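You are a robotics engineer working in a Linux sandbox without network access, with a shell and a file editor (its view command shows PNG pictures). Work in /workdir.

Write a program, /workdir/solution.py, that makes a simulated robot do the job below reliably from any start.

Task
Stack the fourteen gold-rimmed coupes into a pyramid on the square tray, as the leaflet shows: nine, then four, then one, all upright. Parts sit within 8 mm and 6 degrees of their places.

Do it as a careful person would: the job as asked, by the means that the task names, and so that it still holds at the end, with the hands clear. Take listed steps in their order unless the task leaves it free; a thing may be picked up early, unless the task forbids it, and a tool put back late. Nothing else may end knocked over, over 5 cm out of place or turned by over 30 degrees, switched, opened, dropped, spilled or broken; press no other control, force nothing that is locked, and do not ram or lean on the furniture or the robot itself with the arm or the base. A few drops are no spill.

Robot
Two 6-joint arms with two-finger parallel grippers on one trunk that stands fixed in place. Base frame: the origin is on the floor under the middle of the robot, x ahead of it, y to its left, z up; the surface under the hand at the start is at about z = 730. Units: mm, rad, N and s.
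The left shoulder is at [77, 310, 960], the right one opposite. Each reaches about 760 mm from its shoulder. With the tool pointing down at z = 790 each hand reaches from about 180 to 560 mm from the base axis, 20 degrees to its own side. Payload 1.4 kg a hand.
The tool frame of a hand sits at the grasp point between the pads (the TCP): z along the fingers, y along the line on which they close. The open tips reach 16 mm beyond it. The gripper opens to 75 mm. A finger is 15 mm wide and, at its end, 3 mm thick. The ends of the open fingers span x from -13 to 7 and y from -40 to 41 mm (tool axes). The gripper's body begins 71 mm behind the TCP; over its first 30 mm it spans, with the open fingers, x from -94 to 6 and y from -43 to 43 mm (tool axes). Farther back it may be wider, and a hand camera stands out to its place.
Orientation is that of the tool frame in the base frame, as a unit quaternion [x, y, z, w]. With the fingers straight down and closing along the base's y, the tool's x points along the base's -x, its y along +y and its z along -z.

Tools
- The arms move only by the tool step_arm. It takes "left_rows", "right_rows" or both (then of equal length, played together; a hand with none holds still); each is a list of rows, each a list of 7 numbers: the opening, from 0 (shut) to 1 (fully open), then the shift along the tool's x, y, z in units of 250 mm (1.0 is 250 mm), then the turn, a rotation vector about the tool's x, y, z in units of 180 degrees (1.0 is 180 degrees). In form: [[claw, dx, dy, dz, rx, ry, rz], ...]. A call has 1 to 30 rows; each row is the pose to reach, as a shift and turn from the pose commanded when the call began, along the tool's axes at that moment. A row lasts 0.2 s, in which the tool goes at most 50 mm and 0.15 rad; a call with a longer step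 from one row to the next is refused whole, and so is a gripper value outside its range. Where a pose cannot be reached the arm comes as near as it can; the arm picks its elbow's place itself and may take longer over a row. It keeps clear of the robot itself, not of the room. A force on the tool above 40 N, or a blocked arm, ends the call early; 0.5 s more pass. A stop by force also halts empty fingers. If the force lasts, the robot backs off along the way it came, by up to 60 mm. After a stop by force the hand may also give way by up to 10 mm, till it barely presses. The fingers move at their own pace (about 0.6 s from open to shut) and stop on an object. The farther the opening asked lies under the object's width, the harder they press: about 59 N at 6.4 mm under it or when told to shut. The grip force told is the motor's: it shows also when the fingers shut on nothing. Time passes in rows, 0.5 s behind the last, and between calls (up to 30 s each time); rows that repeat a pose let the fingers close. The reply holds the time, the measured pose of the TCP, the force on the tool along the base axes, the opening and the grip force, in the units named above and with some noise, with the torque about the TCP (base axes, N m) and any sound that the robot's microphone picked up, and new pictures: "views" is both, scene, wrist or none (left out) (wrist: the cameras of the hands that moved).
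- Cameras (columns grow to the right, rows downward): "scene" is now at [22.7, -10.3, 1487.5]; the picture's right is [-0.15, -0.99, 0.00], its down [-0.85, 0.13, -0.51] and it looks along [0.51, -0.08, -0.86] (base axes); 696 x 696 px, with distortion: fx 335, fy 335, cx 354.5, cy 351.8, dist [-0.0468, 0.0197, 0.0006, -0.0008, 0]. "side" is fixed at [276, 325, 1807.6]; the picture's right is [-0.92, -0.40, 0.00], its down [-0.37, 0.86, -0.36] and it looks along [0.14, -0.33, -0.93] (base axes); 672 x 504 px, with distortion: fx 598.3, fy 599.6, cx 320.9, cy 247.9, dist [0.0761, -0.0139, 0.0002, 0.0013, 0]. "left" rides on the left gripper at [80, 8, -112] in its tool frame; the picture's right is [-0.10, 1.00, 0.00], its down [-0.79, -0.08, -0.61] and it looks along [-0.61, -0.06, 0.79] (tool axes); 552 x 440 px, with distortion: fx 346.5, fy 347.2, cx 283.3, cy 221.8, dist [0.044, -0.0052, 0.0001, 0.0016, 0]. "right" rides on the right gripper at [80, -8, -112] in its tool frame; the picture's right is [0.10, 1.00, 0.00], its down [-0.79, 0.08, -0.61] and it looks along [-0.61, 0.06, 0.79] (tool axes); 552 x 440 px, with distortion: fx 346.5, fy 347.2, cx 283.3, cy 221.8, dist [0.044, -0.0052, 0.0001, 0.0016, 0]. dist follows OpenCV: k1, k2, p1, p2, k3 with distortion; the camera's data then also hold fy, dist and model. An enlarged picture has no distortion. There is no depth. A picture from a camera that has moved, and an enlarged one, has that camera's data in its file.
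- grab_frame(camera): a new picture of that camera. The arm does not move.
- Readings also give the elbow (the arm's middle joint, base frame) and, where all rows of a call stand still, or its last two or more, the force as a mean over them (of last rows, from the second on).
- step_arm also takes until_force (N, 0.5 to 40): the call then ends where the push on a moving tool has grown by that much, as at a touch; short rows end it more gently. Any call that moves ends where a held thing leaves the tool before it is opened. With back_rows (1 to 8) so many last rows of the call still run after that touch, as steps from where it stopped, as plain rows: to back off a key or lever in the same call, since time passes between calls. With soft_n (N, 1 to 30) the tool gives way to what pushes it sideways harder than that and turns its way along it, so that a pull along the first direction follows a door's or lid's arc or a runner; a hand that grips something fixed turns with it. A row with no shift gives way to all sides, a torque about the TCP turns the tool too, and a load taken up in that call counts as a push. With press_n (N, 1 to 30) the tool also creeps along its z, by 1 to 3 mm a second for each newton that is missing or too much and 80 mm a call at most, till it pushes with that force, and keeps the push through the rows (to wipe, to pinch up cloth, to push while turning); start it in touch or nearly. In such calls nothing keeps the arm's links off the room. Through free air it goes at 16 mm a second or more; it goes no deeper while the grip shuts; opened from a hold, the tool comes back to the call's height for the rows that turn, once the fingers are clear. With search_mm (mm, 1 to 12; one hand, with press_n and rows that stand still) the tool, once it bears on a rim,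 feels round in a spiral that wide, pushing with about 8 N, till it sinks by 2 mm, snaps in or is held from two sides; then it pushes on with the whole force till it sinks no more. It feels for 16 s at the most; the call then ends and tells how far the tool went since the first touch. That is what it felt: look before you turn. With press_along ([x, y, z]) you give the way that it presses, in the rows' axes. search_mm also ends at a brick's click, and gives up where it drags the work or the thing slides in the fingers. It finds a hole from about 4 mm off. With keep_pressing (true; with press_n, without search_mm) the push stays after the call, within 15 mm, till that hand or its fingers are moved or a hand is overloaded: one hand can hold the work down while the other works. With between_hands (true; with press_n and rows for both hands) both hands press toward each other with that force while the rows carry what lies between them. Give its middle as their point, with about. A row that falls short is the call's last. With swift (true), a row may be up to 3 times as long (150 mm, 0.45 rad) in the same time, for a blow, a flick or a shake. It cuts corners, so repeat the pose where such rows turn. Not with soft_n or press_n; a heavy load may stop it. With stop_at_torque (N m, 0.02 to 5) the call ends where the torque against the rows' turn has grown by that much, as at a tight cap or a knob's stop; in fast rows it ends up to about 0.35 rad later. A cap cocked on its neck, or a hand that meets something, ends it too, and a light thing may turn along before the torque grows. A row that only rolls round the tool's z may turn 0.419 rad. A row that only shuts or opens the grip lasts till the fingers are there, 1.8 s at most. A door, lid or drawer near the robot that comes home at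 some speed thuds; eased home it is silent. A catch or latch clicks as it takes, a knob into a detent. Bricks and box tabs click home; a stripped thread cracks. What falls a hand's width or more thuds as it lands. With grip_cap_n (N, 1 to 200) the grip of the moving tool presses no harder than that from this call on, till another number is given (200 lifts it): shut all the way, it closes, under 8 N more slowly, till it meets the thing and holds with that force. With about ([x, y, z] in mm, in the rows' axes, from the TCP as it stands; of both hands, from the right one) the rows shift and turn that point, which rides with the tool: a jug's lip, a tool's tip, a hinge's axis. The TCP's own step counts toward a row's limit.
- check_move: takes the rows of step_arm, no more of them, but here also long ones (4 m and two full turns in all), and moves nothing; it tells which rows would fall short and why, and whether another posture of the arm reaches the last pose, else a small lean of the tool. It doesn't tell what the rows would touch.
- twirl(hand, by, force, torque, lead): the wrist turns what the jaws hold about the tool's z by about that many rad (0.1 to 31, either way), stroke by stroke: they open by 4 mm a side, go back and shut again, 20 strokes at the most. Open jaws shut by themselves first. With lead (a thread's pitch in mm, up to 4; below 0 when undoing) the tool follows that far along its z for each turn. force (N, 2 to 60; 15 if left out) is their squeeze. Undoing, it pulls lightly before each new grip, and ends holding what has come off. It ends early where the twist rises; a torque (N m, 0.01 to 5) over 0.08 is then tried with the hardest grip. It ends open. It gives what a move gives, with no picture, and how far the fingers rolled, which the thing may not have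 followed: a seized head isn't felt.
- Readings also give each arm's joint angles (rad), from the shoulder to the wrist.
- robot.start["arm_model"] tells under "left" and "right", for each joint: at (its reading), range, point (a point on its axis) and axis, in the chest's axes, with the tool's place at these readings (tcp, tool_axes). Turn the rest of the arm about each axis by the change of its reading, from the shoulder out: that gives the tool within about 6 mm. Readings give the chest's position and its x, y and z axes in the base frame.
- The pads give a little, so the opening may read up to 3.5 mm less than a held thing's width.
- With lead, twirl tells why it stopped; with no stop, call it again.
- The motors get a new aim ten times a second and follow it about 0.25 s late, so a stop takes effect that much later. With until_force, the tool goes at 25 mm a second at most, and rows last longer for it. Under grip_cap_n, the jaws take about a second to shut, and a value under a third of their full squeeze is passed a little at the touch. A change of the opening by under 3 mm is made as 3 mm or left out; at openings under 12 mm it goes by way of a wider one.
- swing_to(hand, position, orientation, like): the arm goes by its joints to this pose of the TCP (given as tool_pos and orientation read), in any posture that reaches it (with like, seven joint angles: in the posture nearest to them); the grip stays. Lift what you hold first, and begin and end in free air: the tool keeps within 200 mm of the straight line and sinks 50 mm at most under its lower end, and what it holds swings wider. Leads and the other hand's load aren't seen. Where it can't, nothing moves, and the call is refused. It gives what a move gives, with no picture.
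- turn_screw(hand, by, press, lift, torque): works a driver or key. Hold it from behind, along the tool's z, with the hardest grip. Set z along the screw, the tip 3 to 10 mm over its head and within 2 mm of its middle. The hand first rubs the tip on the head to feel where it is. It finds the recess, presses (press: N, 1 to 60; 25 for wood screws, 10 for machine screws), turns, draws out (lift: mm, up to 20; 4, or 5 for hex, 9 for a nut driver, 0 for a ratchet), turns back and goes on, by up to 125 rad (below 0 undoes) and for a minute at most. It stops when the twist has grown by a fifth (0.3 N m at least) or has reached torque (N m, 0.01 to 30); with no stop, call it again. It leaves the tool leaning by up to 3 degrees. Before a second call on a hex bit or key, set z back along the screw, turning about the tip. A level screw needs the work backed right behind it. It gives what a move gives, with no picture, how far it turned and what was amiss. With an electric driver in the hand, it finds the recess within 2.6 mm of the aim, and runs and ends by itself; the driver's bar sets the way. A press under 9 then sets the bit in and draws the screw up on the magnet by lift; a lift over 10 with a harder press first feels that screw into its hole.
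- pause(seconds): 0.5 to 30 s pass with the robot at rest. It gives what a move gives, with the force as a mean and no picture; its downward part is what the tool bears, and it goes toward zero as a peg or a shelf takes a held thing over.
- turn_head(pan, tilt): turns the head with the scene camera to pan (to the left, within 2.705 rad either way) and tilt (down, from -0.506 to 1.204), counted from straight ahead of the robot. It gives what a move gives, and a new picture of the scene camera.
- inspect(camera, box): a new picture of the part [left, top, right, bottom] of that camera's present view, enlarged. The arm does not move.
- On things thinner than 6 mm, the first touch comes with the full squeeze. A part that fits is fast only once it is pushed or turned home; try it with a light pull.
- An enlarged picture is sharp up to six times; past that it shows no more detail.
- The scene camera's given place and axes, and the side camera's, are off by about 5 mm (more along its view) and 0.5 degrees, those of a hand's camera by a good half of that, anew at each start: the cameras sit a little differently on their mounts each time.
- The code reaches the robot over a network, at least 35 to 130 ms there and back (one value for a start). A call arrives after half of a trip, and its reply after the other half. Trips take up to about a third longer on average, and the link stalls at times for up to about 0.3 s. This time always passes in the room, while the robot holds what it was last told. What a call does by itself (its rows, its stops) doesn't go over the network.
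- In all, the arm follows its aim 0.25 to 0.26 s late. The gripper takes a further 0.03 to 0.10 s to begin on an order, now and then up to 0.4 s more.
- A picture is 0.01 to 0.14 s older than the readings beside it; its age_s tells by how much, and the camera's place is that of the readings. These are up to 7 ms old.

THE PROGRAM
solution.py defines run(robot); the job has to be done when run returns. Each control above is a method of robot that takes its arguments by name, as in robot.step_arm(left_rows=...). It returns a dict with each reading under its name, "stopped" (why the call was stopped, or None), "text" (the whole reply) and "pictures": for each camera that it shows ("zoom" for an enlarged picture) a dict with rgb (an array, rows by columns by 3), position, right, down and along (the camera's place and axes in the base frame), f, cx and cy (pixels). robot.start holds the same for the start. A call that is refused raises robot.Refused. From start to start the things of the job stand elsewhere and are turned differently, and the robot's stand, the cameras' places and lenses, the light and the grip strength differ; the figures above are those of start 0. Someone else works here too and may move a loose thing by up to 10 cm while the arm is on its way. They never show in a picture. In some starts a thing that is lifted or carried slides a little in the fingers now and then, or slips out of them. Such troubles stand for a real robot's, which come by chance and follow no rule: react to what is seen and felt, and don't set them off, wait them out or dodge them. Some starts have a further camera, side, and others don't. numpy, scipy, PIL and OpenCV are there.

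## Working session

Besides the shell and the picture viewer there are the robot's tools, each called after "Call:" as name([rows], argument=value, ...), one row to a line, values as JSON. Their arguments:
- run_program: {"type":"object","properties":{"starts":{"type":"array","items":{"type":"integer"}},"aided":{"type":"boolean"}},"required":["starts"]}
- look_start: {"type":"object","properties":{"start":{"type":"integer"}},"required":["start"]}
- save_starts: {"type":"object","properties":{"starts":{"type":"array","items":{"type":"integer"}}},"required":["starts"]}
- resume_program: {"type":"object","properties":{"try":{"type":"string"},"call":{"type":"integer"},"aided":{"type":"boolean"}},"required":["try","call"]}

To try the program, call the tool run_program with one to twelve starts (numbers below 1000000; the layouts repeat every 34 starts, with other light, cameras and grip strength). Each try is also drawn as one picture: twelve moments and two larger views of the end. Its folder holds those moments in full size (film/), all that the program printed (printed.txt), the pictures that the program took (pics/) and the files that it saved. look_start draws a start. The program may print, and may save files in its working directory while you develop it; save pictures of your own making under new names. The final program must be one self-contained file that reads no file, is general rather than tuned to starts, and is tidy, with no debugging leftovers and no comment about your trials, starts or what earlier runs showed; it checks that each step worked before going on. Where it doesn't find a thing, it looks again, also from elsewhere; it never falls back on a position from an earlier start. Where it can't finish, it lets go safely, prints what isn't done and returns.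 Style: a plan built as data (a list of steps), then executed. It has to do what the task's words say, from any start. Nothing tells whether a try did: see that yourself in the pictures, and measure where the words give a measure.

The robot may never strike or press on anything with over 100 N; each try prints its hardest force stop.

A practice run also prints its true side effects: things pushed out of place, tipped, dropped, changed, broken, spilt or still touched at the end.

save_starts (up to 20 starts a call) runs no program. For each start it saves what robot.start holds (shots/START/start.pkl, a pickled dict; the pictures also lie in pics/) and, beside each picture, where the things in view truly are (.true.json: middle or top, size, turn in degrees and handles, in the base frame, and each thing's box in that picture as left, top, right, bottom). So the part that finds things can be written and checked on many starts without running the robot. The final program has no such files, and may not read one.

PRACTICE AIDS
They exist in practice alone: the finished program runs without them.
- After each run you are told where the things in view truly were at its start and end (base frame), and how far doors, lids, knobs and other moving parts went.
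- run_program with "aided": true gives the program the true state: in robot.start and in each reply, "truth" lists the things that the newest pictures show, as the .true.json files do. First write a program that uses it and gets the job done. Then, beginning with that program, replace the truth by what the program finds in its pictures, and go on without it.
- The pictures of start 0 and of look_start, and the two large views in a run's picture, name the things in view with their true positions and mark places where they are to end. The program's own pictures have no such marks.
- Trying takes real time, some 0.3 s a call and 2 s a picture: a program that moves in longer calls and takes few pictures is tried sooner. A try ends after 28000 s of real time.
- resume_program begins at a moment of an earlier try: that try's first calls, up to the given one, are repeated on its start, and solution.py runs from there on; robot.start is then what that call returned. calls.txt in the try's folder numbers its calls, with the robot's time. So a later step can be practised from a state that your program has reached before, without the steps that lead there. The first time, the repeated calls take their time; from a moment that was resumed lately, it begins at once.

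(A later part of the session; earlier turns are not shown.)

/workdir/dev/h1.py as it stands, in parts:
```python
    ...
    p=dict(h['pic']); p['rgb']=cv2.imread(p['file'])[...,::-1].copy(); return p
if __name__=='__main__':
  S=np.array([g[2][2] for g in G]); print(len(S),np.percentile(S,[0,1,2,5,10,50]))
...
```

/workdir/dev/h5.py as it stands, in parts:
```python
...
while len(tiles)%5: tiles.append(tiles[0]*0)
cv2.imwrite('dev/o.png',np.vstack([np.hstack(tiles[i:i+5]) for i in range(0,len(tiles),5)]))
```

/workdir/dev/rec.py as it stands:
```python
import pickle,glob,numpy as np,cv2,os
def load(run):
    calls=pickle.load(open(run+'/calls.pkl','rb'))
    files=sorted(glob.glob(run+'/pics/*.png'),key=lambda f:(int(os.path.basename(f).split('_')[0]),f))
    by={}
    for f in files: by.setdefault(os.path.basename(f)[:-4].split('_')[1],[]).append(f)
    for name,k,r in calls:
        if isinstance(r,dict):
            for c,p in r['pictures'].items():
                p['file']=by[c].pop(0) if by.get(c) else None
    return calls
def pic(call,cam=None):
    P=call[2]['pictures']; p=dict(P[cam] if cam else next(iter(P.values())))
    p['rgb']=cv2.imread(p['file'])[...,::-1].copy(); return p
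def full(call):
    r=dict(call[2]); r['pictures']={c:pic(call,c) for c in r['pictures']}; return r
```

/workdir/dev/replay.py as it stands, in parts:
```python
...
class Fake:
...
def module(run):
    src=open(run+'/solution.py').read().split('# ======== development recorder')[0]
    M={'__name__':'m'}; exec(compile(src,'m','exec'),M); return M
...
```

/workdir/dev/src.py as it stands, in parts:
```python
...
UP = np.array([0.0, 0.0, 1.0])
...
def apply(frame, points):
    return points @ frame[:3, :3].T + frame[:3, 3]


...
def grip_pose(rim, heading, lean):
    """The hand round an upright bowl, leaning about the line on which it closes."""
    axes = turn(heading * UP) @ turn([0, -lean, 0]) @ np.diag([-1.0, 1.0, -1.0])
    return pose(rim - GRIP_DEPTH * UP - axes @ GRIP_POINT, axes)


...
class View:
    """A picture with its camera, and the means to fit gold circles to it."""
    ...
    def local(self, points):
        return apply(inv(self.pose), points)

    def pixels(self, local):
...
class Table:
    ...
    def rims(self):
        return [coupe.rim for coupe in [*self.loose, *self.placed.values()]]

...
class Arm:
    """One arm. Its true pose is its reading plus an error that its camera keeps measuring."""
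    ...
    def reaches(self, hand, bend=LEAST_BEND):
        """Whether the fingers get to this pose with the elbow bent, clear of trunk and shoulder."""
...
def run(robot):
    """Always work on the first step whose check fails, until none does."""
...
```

```bash
cd /workdir && cat > dev/zooms.py <<'E'
import sys; sys.path.insert(0,'dev')
from rec import *; from src import *
# zooms.py run x y z from to : crops of zooms that show a point
def crops(run,P,a,b,half=90):
    c=load(run); out=[]
    for k in range(a,min(b,len(c))):
        if c[k][0]=='inspect':
            v=View(pic(c[k])); p=v.pixels(v.local(P)); r=half*v.focal[0]/v.local(P)[2]
            if np.all(p>30) and np.all(p<v.size-30):
                s=190/r; M=np.array([[s,0,190-s*p[0]],[0,s,190-s*p[1]]])
                im=cv2.warpAffine(v.rgb[...,::-1].astype(np.uint8),M,(380,380)); cv2.putText(im,f'{run[5:]}:{k} {r/half:.2f}px/mm',(2,12),0,.45,(0,255,255)); out.append(im)
    return out
if __name__=='__main__':
    T=crops('runs/016_start12',np.array([450,-428,759.]),296,332)[:4]+crops('runs/016_start13',np.array([595,-346,759.]),222,266)[:4]
    while len(T)%4: T.append(T[0]*0)
    cv2.imwrite('dev/o.png',np.vstack([np.hstack(T[i:i+4]) for i in range(0,len(T),4)]))
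E
python dev/zooms.py
```

```text
(no output)
```

View /workdir/dev/o.png

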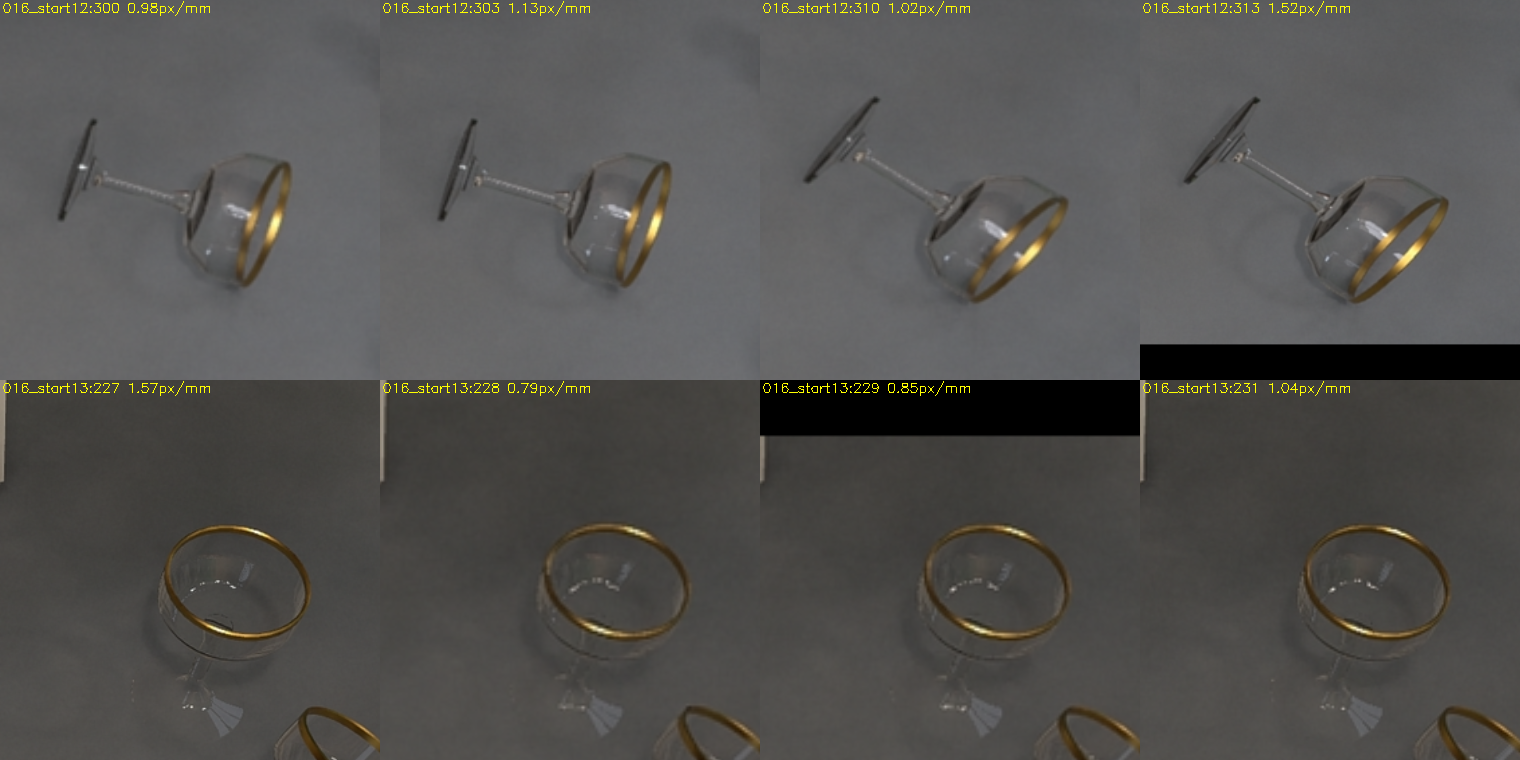

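View /workdir/runs/016_start12/film.png

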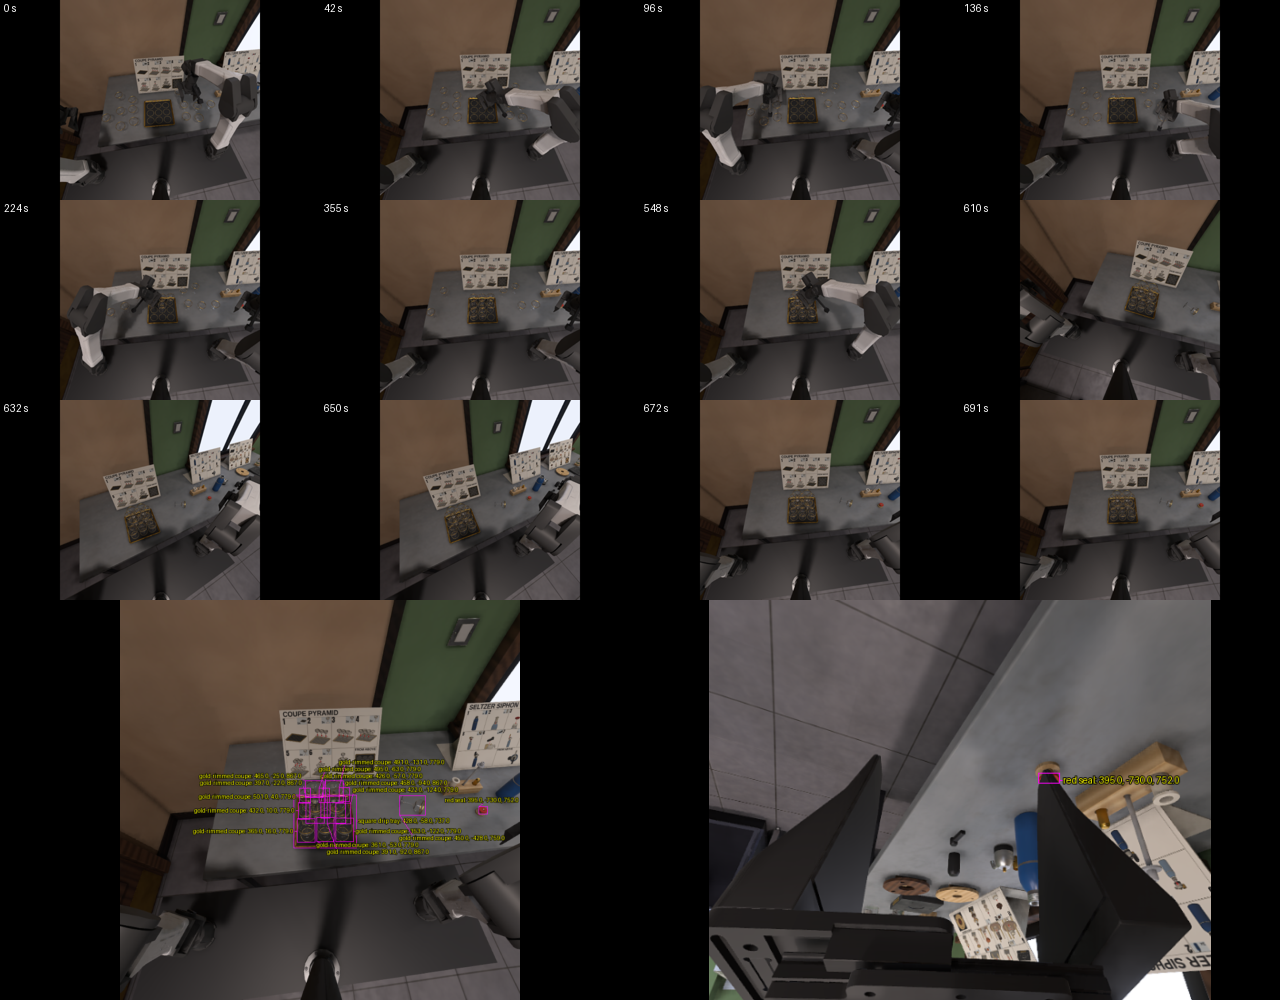

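```bash
cd /workdir && grep "CHOSE\|survey" runs/016_start13/log.txt | sed -n '11,60p' | cut -c1-130 | grep -v "placed" ; cat > dev/t.py <<'E'
from zooms import *
P=np.array([490,-330,759.]); r='runs/016_start13'
T=[]
for a in (222,234,285,340,400,460,520,580): T+=crops(r,P,a,a+45,190)[1:2]
while len(T)%4: T.append(T[0]*0)
cv2.imwrite('dev/o.png',np.vstack([np.hstack(T[i:i+4]) for i in range(0,len(T),4)]))
E
python dev/t.py
```

```text
[121 231s] CHOSE middle row, left left [296.8  235.09 818.26] [ 30.   -48.3  -45.53] 48.86 2.95 [[297.0, 235.0, 870.0], [458.0, 38
[141 273s] CHOSE middle row, right right [ 426.92 -211.84  818.26] [30.   13.52 44.21] 16.92 4.39 [[427.0, -212.0, 870.0], [458.0,
[170 326s] CHOSE front row, middle left [448.08 179.15 818.26] [ 25.   -38.28 -23.94] 14.14 14.46 [[448.0, 179.0, 870.0], [391.0, 
[194 373s] CHOSE front row, left left [432.41 267.39 818.26] [ 30.    -4.99 -41.55] 30.43 2.13 [[432.0, 267.0, 870.0], [390.0, 37.
[214 412s] CHOSE front row, right right [ 428.29 -317.48  818.26] [30.   -2.7  42.57] 18.67 4.2 [[428.0, -317.0, 870.0], [391.0, -
[266 453s] CHOSE front row, right right [ 597.4  -208.92  818.26] [30.    9.63 42.56] 25.43 4.2 [[597.0, -209.0, 870.0], [423.0, -
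[329 519s] CHOSE second layer, back left left [550.9  288.35 818.26] [ 30.    -1.35 -34.54] 42.83 57.16 [[551.0, 288.0, 870.0], [5
[390 583s] CHOSE second layer, back right right [ 541.21 -337.4   818.26] [25.   -4.43 61.01] 33.74 14.08 [[541.0, -337.0, 870.0],
[450 644s] CHOSE second layer, front left left [397.68 394.53 818.26] [ 25.    15.66 -24.19] 253.82 15.1 [[398.0, 395.0, 870.0], [
[509 709s] CHOSE second layer, front right right [ 427.96 -417.99  818.26] [ 30.   -17.75  44.15] 203.9 3.45 [[428.0, -418.0, 870.
```

View /workdir/dev/o.png

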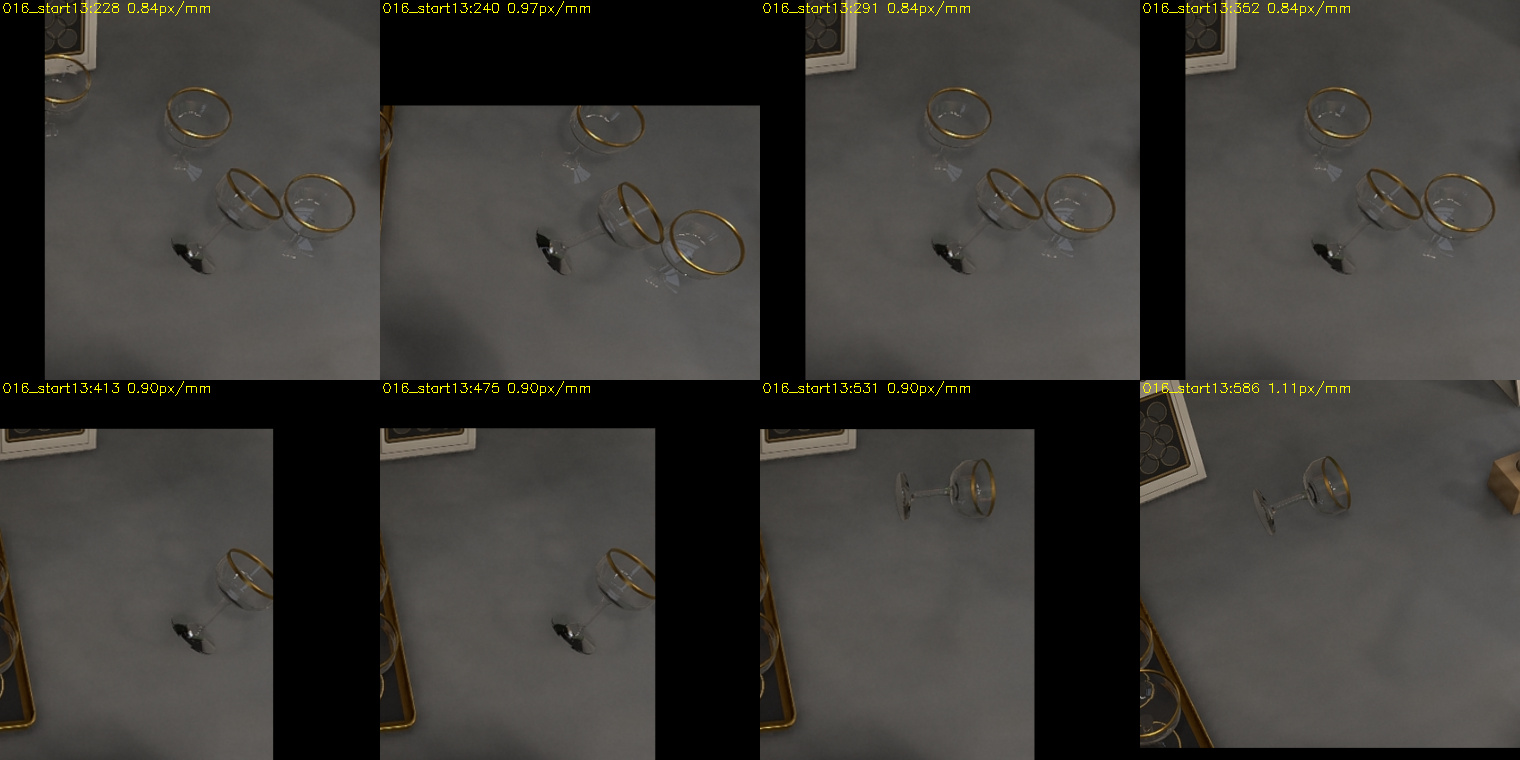

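```bash
cd /workdir && for x in 008_start0:236 011_start19:295 015_start20:509 015_start18:192 008_start19:121 015_start18:78 015_start5:212; do r=${x%:*}; k=${x#*:}; echo "== $x"; awk -v k=$k '{n=substr($1,2)+0} n<=k && /CHOSE|RELAY/ {c=$0} n>=k-1 && n<=k && /carry|lower|width/ {o=o"\n"$0} END {print c o}' runs/$r/log.txt | cut -c1-260; done; grep -B3 -A2 "TROUBLE deliver" runs/015_start20/log.txt | cut -c1-200 | head -20
```

```text
== 008_start0:236
[230 419s] CHOSE second layer, back right right [ 432.13 -342.83  812.13] [25.   -6.61 66.48] 53.76 15.6 [[432.0, -343.0, 848.0], [516.0, -202.0, 848.0], [516.0, -202.0, 933.0], [489.0, -76.0, 933.0]]
[235 432s]   width 60.0
[236 434s]   carry [ -2.9    1.49 -33.36] 0.42 held [ 1.19 -0.04 18.92] 58.8
== 011_start19:295
[288 576s] CHOSE second layer, front right right [ 537.32 -313.03  812.88] [30.   -1.55 53.74] 35.04 4.43 [[537.0, -313.0, 849.0], [479.0, -311.0, 849.0], [391.0, -190.0, 849.0], [391.0, -190.0, 934.0], [391.0, -62.0, 934.0]]
[294 592s]   carry [-2.72 -0.65 -7.33] 1.4 held [-11.28  -0.32  -8.31] 59.8
[295 594s]   carry [ -2.55   0.72 -36.22] 0.78 held [ 3.9   0.12 18.04] 59.1
== 015_start20:509
[503 683s] CHOSE second layer, front left right [ 383.75 -388.95  809.52] [ 25.   -15.36  24.86] 47.0 15.28 [[384.0, -389.0, 846.0], [419.0, -225.0, 846.0], [419.0, -225.0, 931.0], [457.0, -34.0, 931.0]] 0.85
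[508 702s]   width 60.2
[509 705s]   carry [  1.29   1.23 -29.47] 3.96 held [-5.63  0.07 15.85] 59.1
== 015_start18:192
[183 332s] CHOSE front row, left left [378.89 237.85 823.68] [ 30.   -11.03 -42.19] 87.14 4.29 [[379.0, 238.0, 860.0], [427.0, 1.0, 860.0]] 0.85
[191 349s]   carry [-2.23  0.97 -6.89] 0.64 held [-11.36  -0.05  -9.07] 59.1
[192 352s]   carry [18.01  2.71 -7.18] 18.83 held [-30.27   0.58  -1.06] 59.1
== 008_start19:121
[116 178s] CHOSE middle row, middle left [261.48 255.96 812.61] [ 15.    11.69 -12.02] 27.57 13.83 [[261.0, 256.0, 849.0], [413.0, -22.0, 849.0]]
[120 192s]   width 60.5
[121 194s]   carry [ -4.41   1.55 -12.86] 0.8 held [-5.72 -0.04 -0.96] 60.9
== 015_start18:78
[72 124s] CHOSE back row, right right [ 589.62 -266.34  823.68] [25.    3.64 63.08] 31.77 15.25 [[590.0, -266.0, 860.0], [561.0, -268.0, 860.0], [569.0, -138.0, 860.0]] 0.85
[77 138s]   width 60.2
[78 140s]   carry [ -2.97   2.03 -13.94] 1.0 held [-7.12 -0.09 -3.64] 60.5
== 015_start5:212
[205 380s] CHOSE front row, right right [ 396.75 -253.99  818.2 ] [30.    7.78 48.81] 30.65 3.95 [[397.0, -254.0, 854.0], [396.0, -147.0, 854.0]] 0.85
[211 395s]   width 60.5
[212 397s]   carry [ -3.92  -0.25 -14.43] 0.36 held [-3.78 -0.03  1.71] 60.9
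[194 376s] NORIM
[194 376s]    locate 1 93 0.97 [0.37 0.89 0.79] [-0.07 -0.33  0.15]
[194 376s]   lower 4.5 [ 5.23  1.25 11.81] [ 0.16 -2.01 -0.02] held [-34.95   1.11  -2.81] lag [ 7.63 -7.68 13.83]
[195 377s] TROUBLE deliver the left arm stopped: it fell short 60.5
[196 379s] NORIM
[196 379s]    locate 1 79 0.82 [-0.35  0.   -0.46] [0.12 0.03 0.  ]
--
[370 548s] SLID [-10.25  -1.19  -7.58] [-6.87  0.44 -6.3 ] [-0.02  0.64  0.01]
[370 548s]   carry [ -3.13   3.2  -11.53] 1.2 held [-6.87  0.44 -6.3 ] 59.9
[371 552s] TEXT step_arm ['stopped in row 10 (left hand): the held thing left the tool; the commanded pose is now the measured one']
[371 552s] TROUBLE deliver the left arm stopped: stopped in row 10 (left hand): the held thing left the tool; the commanded pose is now the measured one 27.5
[376 563s] view_tray 0.48 [ 0.02 -0.01]
[383 563s] survey loose 4 placed [(3.1, 1.4, 0.5, 0.81), (0.9, 1.0, 0.4, 0.81), (3.2, -3.1, 0.5, 0.81), (-1.3, 1.9, 0.2, 0.96), (-0.2, 4.1, 0.4, 0.79), (-1.1, -4.5, 0.6, 0.79), (-1.7, 0.3, 0.1, 1.0), 
--
[509 705s]    locate 1 11 0.55 [-1.13  0.48 -0.26] [ 0.37 -0.12 -0.12]
[509 705s] NOLOCATE 11 0.55
[509 705s]   carry [  1.29   1.23 -29.47] 3.96 held [-5.63  0.07 15.85] 59.1
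[509 705s] TROUBLE deliver the coupe slid in the fingers 59.1
[510 706s]    rim 1 0.94 [-0.02 -0.03  0.03] [-0.06  0.03  0.03]
[510 706s]    locate 1 28 0.88 [-1.57  1.06  0.32] [-0.03  0.26 -0.09]
```

```bash
cd /workdir && for r in 016_start9 016_start20; do python - <<E
import numpy as np
prev=None
for l in open('runs/$r/log.txt'):
    if 'CHOSE' in l: print(l.split('[')[1][:60], l.split('] [')[1][:40])
    if ' lower ' in l: low=l
    if 'survey' in l:
        P=np.array(eval(l.split('placed')[1])).reshape(-1,4)[:,:2]
        if prev is not None and len(P)>len(prev):
            d=np.linalg.norm(P[:len(prev)]-prev,axis=1); print('    new',P[-1],'moved',[(i,(P[i]-prev[i]).round(1).tolist()) for i in np.where(d>1)[0]], low.split('lower')[1][:28])
        prev=P
E
done
```

```text
34 55s] CHOSE back row, middle right  25.   50.45 29.89] 15.21 76.41 [[308.0, 
    new [1.6 0.3] moved []  -1 [ 0.03  0.22 -0.23] [ 0.
51 93s] CHOSE back row, left left   25.    -6.39 -53.76] 14.71 14.0 [[450.0
    new [0.9 1.7] moved []  -1 [-0.01 -0.51 -0.05] [ 0.
69 130s] CHOSE back row, right right   25.   -39.14  70.54] 46.42 14.37 [[312.
    new [ 1.4 -1.9] moved []  -1 [-0.27  0.08 -0.33] [ 0.
88 170s] CHOSE middle row, middle left   25.   -29.45 -19.37] 24.47 14.46 [[356.
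    new [-0.8 -0.8] moved []  -1 [-0.25 -1.04 -0.2 ] [-0.
107 210s] CHOSE middle row, left left   30.    -8.97 -38.2 ] 58.92 3.41 [[352.0
    new [-1.6  1.2] moved []  -1 [-0.5  -1.03 -0.25] [-0.
124 247s] CHOSE middle row, right right  30.    8.26 51.8 ] 17.71 2.67 [[423.0, -
    new [-0.6 -1.5] moved []  -1 [0.06 1.08 0.04] [ 0.03 
143 284s] CHOSE front row, middle left   25.    -8.97 -19.72] 26.05 13.76 [[461.
    new [-2.  1.] moved []  -1 [-0.6   0.44  0.19] [-0.
165 329s] CHOSE front row, left left   30.   -16.25 -35.84] 21.63 2.82 [[592.0
    new [-1.7  6. ] moved []  -1 [-0.95 -0.17 -0.31] [-0.
185 370s] CHOSE front row, right right  30.   -6.47 51.87] 46.79 4.25 [[435.0, -
    new [-2.9 -2.2] moved []  -1 [-0.79  0.79  0.  ] [0.5
206 410s] CHOSE second layer, back left left   25.    -4.59 -38.07] 31.77 57.56 [[561.
    new [0.3 1.9] moved []  -1 [ 0.05  0.56 -0.1 ] [-0.
233 462s] CHOSE second layer, back right right  25.    6.99 69.57] 19.31 14.36 [[547.0, 
    new [ 0.5 -1.8] moved []  -1 [-0.26  0.35 -0.39] [ 0.
253 501s] CHOSE second layer, front left left   25.     7.12 -17.03] 232.45 15.26 [[466
    new [-0.9 -0.1] moved []  -1 [ 0.52 -0.74 -0.31] [-0.
272 542s] CHOSE second layer, front right right  30.   -6.   51.76] 37.6 3.05 [[523.0, -3
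    new [-0.4 -1.1] moved []  -1 [-0.12 -0.17 -0.12] [-0.
293 584s] CHOSE top right   25.   -16.75  33.08] 227.05 57.56 [[576
    new [0.6 0.5] moved []  -1 [ 0.88  0.6  -0.08] [-0.
34 53s] CHOSE back row, middle right  25.    3.32 24.38] 12.71 78.09 [[569.0, 
    new [0.9 0.2] moved []  -1 [-0.33  0.67 -0.29] [ 0.
51 90s] CHOSE back row, left left   40.    27.19 -46.65] 15.19 2.4 [[485.0,
    new [ 5.8 -2.4] moved []  -1 [1.79 0.75 0.3 ] [-0.06 
73 136s] CHOSE back row, right right  25.   -3.82 59.79] 12.53 15.43 [[478.0, 
    new [ 1.6 -1. ] moved []  -1 [ 0.43 -0.17  0.98] [ 0.
92 174s] CHOSE middle row, middle left   30.   -38.5  -31.88] 12.41 15.56 [[361.
    new [0.4 0.5] moved []  -1 [ 1.   -0.02  1.26] [ 0.
111 213s] CHOSE middle row, left left   25.   -12.61 -52.95] 31.77 5.19 [[483.0
    new [0.1 3.3] moved []  -1 [-0.28 -0.05  0.01] [ 0.
130 252s] CHOSE middle row, right right  30.    6.03 39.07] 35.16 4.26 [[379.0, -
    new [ 1.8 -2. ] moved []  0 [-0.57 -1.29  2.07] [-0.3
153 296s] CHOSE front row, middle left   25.   -13.56 -33.32] 27.38 13.59 [[364.
    new [-2.   2.2] moved []  -1 [-0.57  0.67  1.05] [-0.
172 335s] CHOSE front row, left left   35.   -16.98 -51.07] 31.01 3.36 [[623.0
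    new [0.3 2. ] moved []  0 [-0.13  0.2   0.52] [ 0.0
195 382s] CHOSE front row, right right  25.   -6.78 40.37] 25.84 4.67 [[477.0, -
    new [-1.3 -2.3] moved []  0 [-0.5  -0.71  0.62] [-0.4
217 424s] CHOSE second layer, back left left   40.    -6.41 -36.16] 96.56 56.89 [[660.
    new [ 1.6 -0.1] moved []  -1 [ 0.71 -0.01  0.26] [-0.
237 469s] CHOSE second layer, back right right  25.   -6.32 58.88] 31.77 15.08 [[581.0, 
    new [ 0.3 -0.9] moved []  -1 [0.95 0.48 0.84] [ 0.2  
259 513s] CHOSE second layer, front left left   30.     6.75 -37.06] 240.63 13.84 [[383
    new [-1.4  1.1] moved []  -1 [ 0.71 -0.64 -0.17] [ 0.
278 554s] CHOSE second layer, front right right   30.   -15.37  38.97] 51.75 3.45 [[384.0
    new [-2.2 -1.1] moved []  -1 [-0.37  0.53 -0.25] [-0.
296 593s] CHOSE top right   30.   -24.68  28.27] 237.53 57.16 [[467
    new [-1.6 -0.1] moved []  -1 [-0.02  0.51 -0.23] [ 0.
```

```bash
cd /workdir && cat > dev/t.py <<'E'
import sys,pickle; sys.path.insert(0,'dev')
from src import *
np.set_printoptions(precision=2,suppress=True,linewidth=200)
class R: start=pickle.load(open('shots/0/start.pkl','rb'))
a=Arm(R,'right'); print(a.limits.T); print(apply(inv(a.home),a.points)); print(a.axes@a.home[:3,:3])
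sw=np.arange(-135,136,15)
print(' '*22,' '.join(f'{s:4d}' for s in sw))
for name,z,leans in (('lying',730+31+6,(50,42,-20,-31,-40)),('up',730+82,(-36,-44,46,55,66))):
  for L in leans:
    for r in (220,300,380,460,540,600):
        p=np.r_[a.shoulder[:2]+[r,0],z]
        print(f'{name:6s} L{L:4d} r{r:4d}    ',' '.join('   #' if all(a.reaches(grip_pose(p+h*UP,np.radians(s),np.radians(L))) for h in (0,52)) else '   .' for s in sw))
E
python dev/t.py; python - <<'E'
import json,glob
for s in (0,1,2,3,18,12):
    f=glob.glob(f'/workdir/shots/{s}/pics/*scene.true.json')[0]; T=json.load(open(f))
    T=T if isinstance(T,list) else T.get('things',T)
    print(s,[(t['name'],t.get('middle',t.get('centre')),t.get('size')) for t in T if 'coupe' not in t['name']][:4],[t.get('size') for t in T if 'coupe' in t['name']][0])
E
```

```text
[[-2.58 -1.54  0.03 -1.54  0.03 -2.06]
 [ 3.02  2.06  3.05  1.54  3.11  2.06]]
[[ 182.55  185.42   93.21]
 [ 167.11  172.22   52.47]
 [ 153.18  154.52 -210.53]
 [ -43.06   -1.08 -240.32]
 [ -75.01  -24.44 -166.35]
 [ -44.01    0.03 -131.03]]
[[ 0.01 -0.02 -1.  ]
 [-0.62  0.78 -0.02]
 [-0.62  0.78 -0.02]
 [-0.62  0.78 -0.02]
 [ 0.79  0.62  0.  ]
 [-0.   -0.    1.  ]]
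                       -135 -120 -105  -90  -75  -60  -45  -30  -15    0   15   30   45   60   75   90  105  120  135
lying  L  50 r 220        .    .    .    .    #    #    .    .    .    .    .    .    .    #    #    .    .    .    .
lying  L  50 r 300        .    .    .    .    #    #    #    #    #    #    #    #    #    #    #    .    .    .    .
lying  L  50 r 380        .    .    .    #    #    #    #    #    #    #    #    #    #    #    #    #    .    .    .
lying  L  50 r 460        .    .    .    #    #    #    #    #    #    #    #    #    #    #    #    #    .    .    .
lying  L  50 r 540        .    .    .    .    #    #    #    #    #    #    #    #    #    #    #    .    .    .    .
lying  L  50 r 600        .    .    .    .    .    #    #    #    #    #    #    #    #    #    .    .    .    .    .
lying  L  42 r 220        .    .    .    .    #    #    .    .    .    .    .    .    .    #    #    .    .    .    .
lying  L  42 r 300        .    .    .    #    #    #    #    #    #    #    #    #    #    #    #    #    .    .    .
lying  L  42 r 380        .    .    .    #    #    #    #    #    #    #    #    #    #    #    #    #    .    .    .
lying  L  42 r 460        .    .    .    #    #    #    #    #    #    #    #    #    #    #    #    #    .    .    .
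lying  L  42 r 540        .    .    .    .    #    #    #    #    #    #    #    #    #    #    #    .    .    .    .
lying  L  42 r 600        .    .    .    .    .    .    #    #    #    #    #    #    #    .    .    .    .    .    .
lying  L -20 r 220        .    .    #    #    #    #    #    #    #    #    #    #    #    #    #    #    #    .    .
lying  L -20 r 300        .    #    #    #    #    #    #    #    #    #    #    #    #    #    #    #    #    #    .
lying  L -20 r 380        .    #    #    #    #    #    #    #    #    #    #    #    #    #    #    #    #    #    .
lying  L -20 r 460        .    #    #    #    #    .    .    .    .    .    .    .    .    .    #    #    #    #    .
lying  L -20 r 540        .    #    #    .    .    .    .    .    .    .    .    .    .    .    .    .    #    #    .
lying  L -20 r 600        .    .    .    .    .    .    .    .    .    .    .    .    .    .    .    .    .    .    .
lying  L -31 r 220        .    .    #    #    #    #    #    #    #    #    #    #    #    #    #    #    #    .    .
lying  L -31 r 300        .    #    #    #    #    #    #    #    #    #    #    #    #    #    #    #    #    #    .
lying  L -31 r 380        .    #    #    #    #    #    .    .    .    .    .    .    .    #    #    #    #    #    .
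lying  L -31 r 460        .    #    #    #    #    .    .    .    .    .    .    .    .    .    #    #    #    #    .
lying  L -31 r 540        .    #    #    .    .    .    .    .    .    .    .    .    .    .    .    .    #    #    .
lying  L -31 r 600        .    .    .    .    .    .    .    .    .    .    .    .    .    .    .    .    .    .    .
lying  L -40 r 220        .    .    #    #    #    #    #    #    #    #    #    #    #    #    #    #    #    .    .
lying  L -40 r 300        .    #    #    #    #    #    #    .    .    .    .    .    #    #    #    #    #    #    .
lying  L -40 r 380        .    #    #    #    #    .    .    .    .    .    .    .    .    .    #    #    #    #    .
lying  L -40 r 460        .    #    #    #    .    .    .    .    .    .    .    .    .    .    .    #    #    #    .
lying  L -40 r 540        .    #    #    .    .    .    .    .    .    .    .    .    .    .    .    .    #    #    .
lying  L -40 r 600        .    #    .    .    .    .    .    .    .    .    .    .    .    .    .    .    .    #    .
up     L -36 r 220        .    .    #    #    #    #    #    #    #    #    #    #    #    #    #    #    #    .    .
up     L -36 r 300        .    #    #    #    #    #    #    .    .    .    .    .    #    #    #    #    #    #    .
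up     L -36 r 380        .    #    #    #    #    .    .    .    .    .    .    .    .    .    #    #    #    #    .
up     L -36 r 460        .    #    #    #    .    .    .    .    .    .    .    .    .    .    .    #    #    #    .
up     L -36 r 540        .    #    #    .    .    .    .    .    .    .    .    .    .    .    .    .    #    #    .
up     L -36 r 600        .    .    .    .    .    .    .    .    .    .    .    .    .    .    .    .    .    .    .
up     L -44 r 220        .    .    #    #    #    #    #    #    #    .    #    #    #    #    #    #    #    .    .
up     L -44 r 300        .    #    #    #    #    #    .    .    .    .    .    .    .    #    #    #    #    #    .
up     L -44 r 380        .    #    #    #    #    .    .    .    .    .    .    .    .    .    #    #    #    #    .
up     L -44 r 460        .    #    #    #    .    .    .    .    .    .    .    .    .    .    .    #    #    #    .
up     L -44 r 540        .    #    .    .    .    .    .    .    .    .    .    .    .    .    .    .    #    #    .
up     L -44 r 600        .    .    .    .    .    .    .    .    .    .    .    .    .    .    .    .    .    #    .
up     L  46 r 220        .    .    .    .    #    #    .    .    .    .    .    .    .    #    #    .    .    .    .
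up     L  46 r 300        .    .    .    #    #    #    #    #    #    #    #    #    #    #    #    #    .    .    .
up     L  46 r 380        .    .    .    #    #    #    #    #    #    #    #    #    #    #    #    #    .    .    .
up     L  46 r 460        .    .    .    #    #    #    #    #    #    #    #    #    #    #    #    #    .    .    .
up     L  46 r 540        .    .    .    .    #    #    #    #    #    #    #    #    #    #    #    .    .    .    .
up     L  46 r 600        .    .    .    .    .    .    #    #    #    #    #    #    #    .    .    .    .    .    .
up     L  55 r 220        .    .    .    .    .    #    .    .    .    .    .    .    .    #    .    .    .    .    .
up     L  55 r 300        .    .    .    .    #    #    #    #    #    #    #    #    #    #    #    .    .    .    .
up     L  55 r 380        .    .    .    .    #    #    #    #    #    #    #    #    #    #    #    .    .    .    .
up     L  55 r 460        .    .    .    .    #    #    #    #    #    #    #    #    #    #    #    .    .    .    .
up     L  55 r 540        .    .    .    .    #    #    #    #    #    #    #    #    #    #    #    .    .    .    .
up     L  55 r 600        .    .    .    .    .    #    #    #    #    #    #    #    #    #    .    .    .    .    .
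up     L  66 r 220        .    .    .    .    .    #    .    .    .    .    .    .    .    #    .    .    .    .    .
up     L  66 r 300        .    .    .    .    .    #    #    #    .    .    .    #    #    #    .    .    .    .    .
up     L  66 r 380        .    .    .    .    #    #    #    #    #    #    #    #    #    #    #    .    .    .    .
up     L  66 r 460        .    .    .    .    #    #    #    #    #    #    #    #    #    #    #    .    .    .    .
up     L  66 r 540        .    .    .    .    #    #    #    #    #    #    #    #    #    #    #    .    .    .    .
up     L  66 r 600        .    .    .    .    .    #    #    #    #    #    #    #    #    #    .    .    .    .    .
0 [('square drip tray', [465.0, -46.0, 737.0], [236.0, 236.0, 14.0]), ('riser tube', [520.0, -690.0, 825.0], [27.0, 27.0, 178.0])] [62.0, 62.0, 88.0]
1 [('square drip tray', [436.0, -56.0, 737.0], [236.0, 236.0, 14.0]), ('leaflet', [713.0, -153.0, 863.0], [420.0, 193.0, 265.0])] [62.0, 62.0, 88.0]
2 [('square drip tray', [380.0, -24.0, 737.0], [236.0, 236.0, 14.0]), ('leaflet', [712.0, -59.0, 863.0], [420.0, 193.0, 265.0])] [62.0, 62.0, 88.0]
3 [('square drip tray', [432.0, -71.0, 737.0], [236.0, 236.0, 14.0]), ('red seal', [395.0, -730.0, 752.0], [33.0, 33.0, 5.0])] [62.0, 62.0, 88.0]
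18 [('square drip tray', [497.0, -70.0, 737.0], [236.0, 236.0, 14.0]), ('red seal', [445.0, -730.0, 752.0], [33.0, 33.0, 5.0])] [62.0, 62.0, 88.0]
12 [('square drip tray', [428.0, -58.0, 737.0], [236.0, 236.0, 14.0]), ('leaflet', [739.0, -121.0, 863.0], [420.0, 193.0, 265.0])] [62.0, 62.0, 88.0]
```

```bash
cd /workdir && cat > dev/tabs.py <<'E'
"""replay a run; dump table state + views at every incomplete survey"""
import sys,io,contextlib; sys.path.insert(0,'/workdir/dev')
from replay import *
for run in sys.argv[1:]:
    M=module(run); R=Fake(load(run)); o=M['Table'].survey; out=[]
    def sv(t):
        k=R.k; r=o(t)
        if not r: out.append(dict(run=run,k=k,tray=t.tray,level=t.level,rims=t.rims(),head=t.head.pose,pics=[c[2]['pictures']['zoom'] for c in R.c[k+1:R.k+1] if c[0]=='inspect'][-6:]))
        return r
    M['Table'].survey=sv
    try:
        with contextlib.redirect_stdout(io.StringIO()): M['run'](R)
    except Done as e: print('diverged',e)
    pickle.dump(out,open(run+'/tabs.pkl','wb')); print(run,[o['k'] for o in out])
E
(python dev/tabs.py runs/016_start12 runs/015_start18 & python dev/tabs.py runs/016_start13 runs/015_start20; wait)
```

```text
runs/016_start12 [298, 308, 316, 324, 333, 343, 351, 359, 368, 378, 386, 394, 403, 413, 421, 429, 438, 448, 456, 464, 473, 483, 491, 499]
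runs/015_start18 [206, 218, 228, 238, 269, 301, 324, 347, 370, 382, 392, 402, 437, 459, 471, 481, 491, 519]
runs/016_start13 [224, 236, 246, 256, 287, 299, 309, 319, 348, 360, 370, 380, 408, 420, 430, 440, 471, 482, 491, 500, 528, 538, 546, 554, 563, 573, 581, 589, 598, 608, 616, 624, 633, 643, 651, 659, 668, 678, 686, 694, 703, 713, 721, 729, 738, 748, 756, 764]
runs/015_start20 [201, 213, 223, 233, 260, 272, 282, 292, 319, 331, 341, 351, 375, 386, 396, 406, 433, 444, 453, 588, 599, 607, 615, 624, 634, 651, 662, 670, 678, 687, 697, 735, 746, 763, 774, 782]
```

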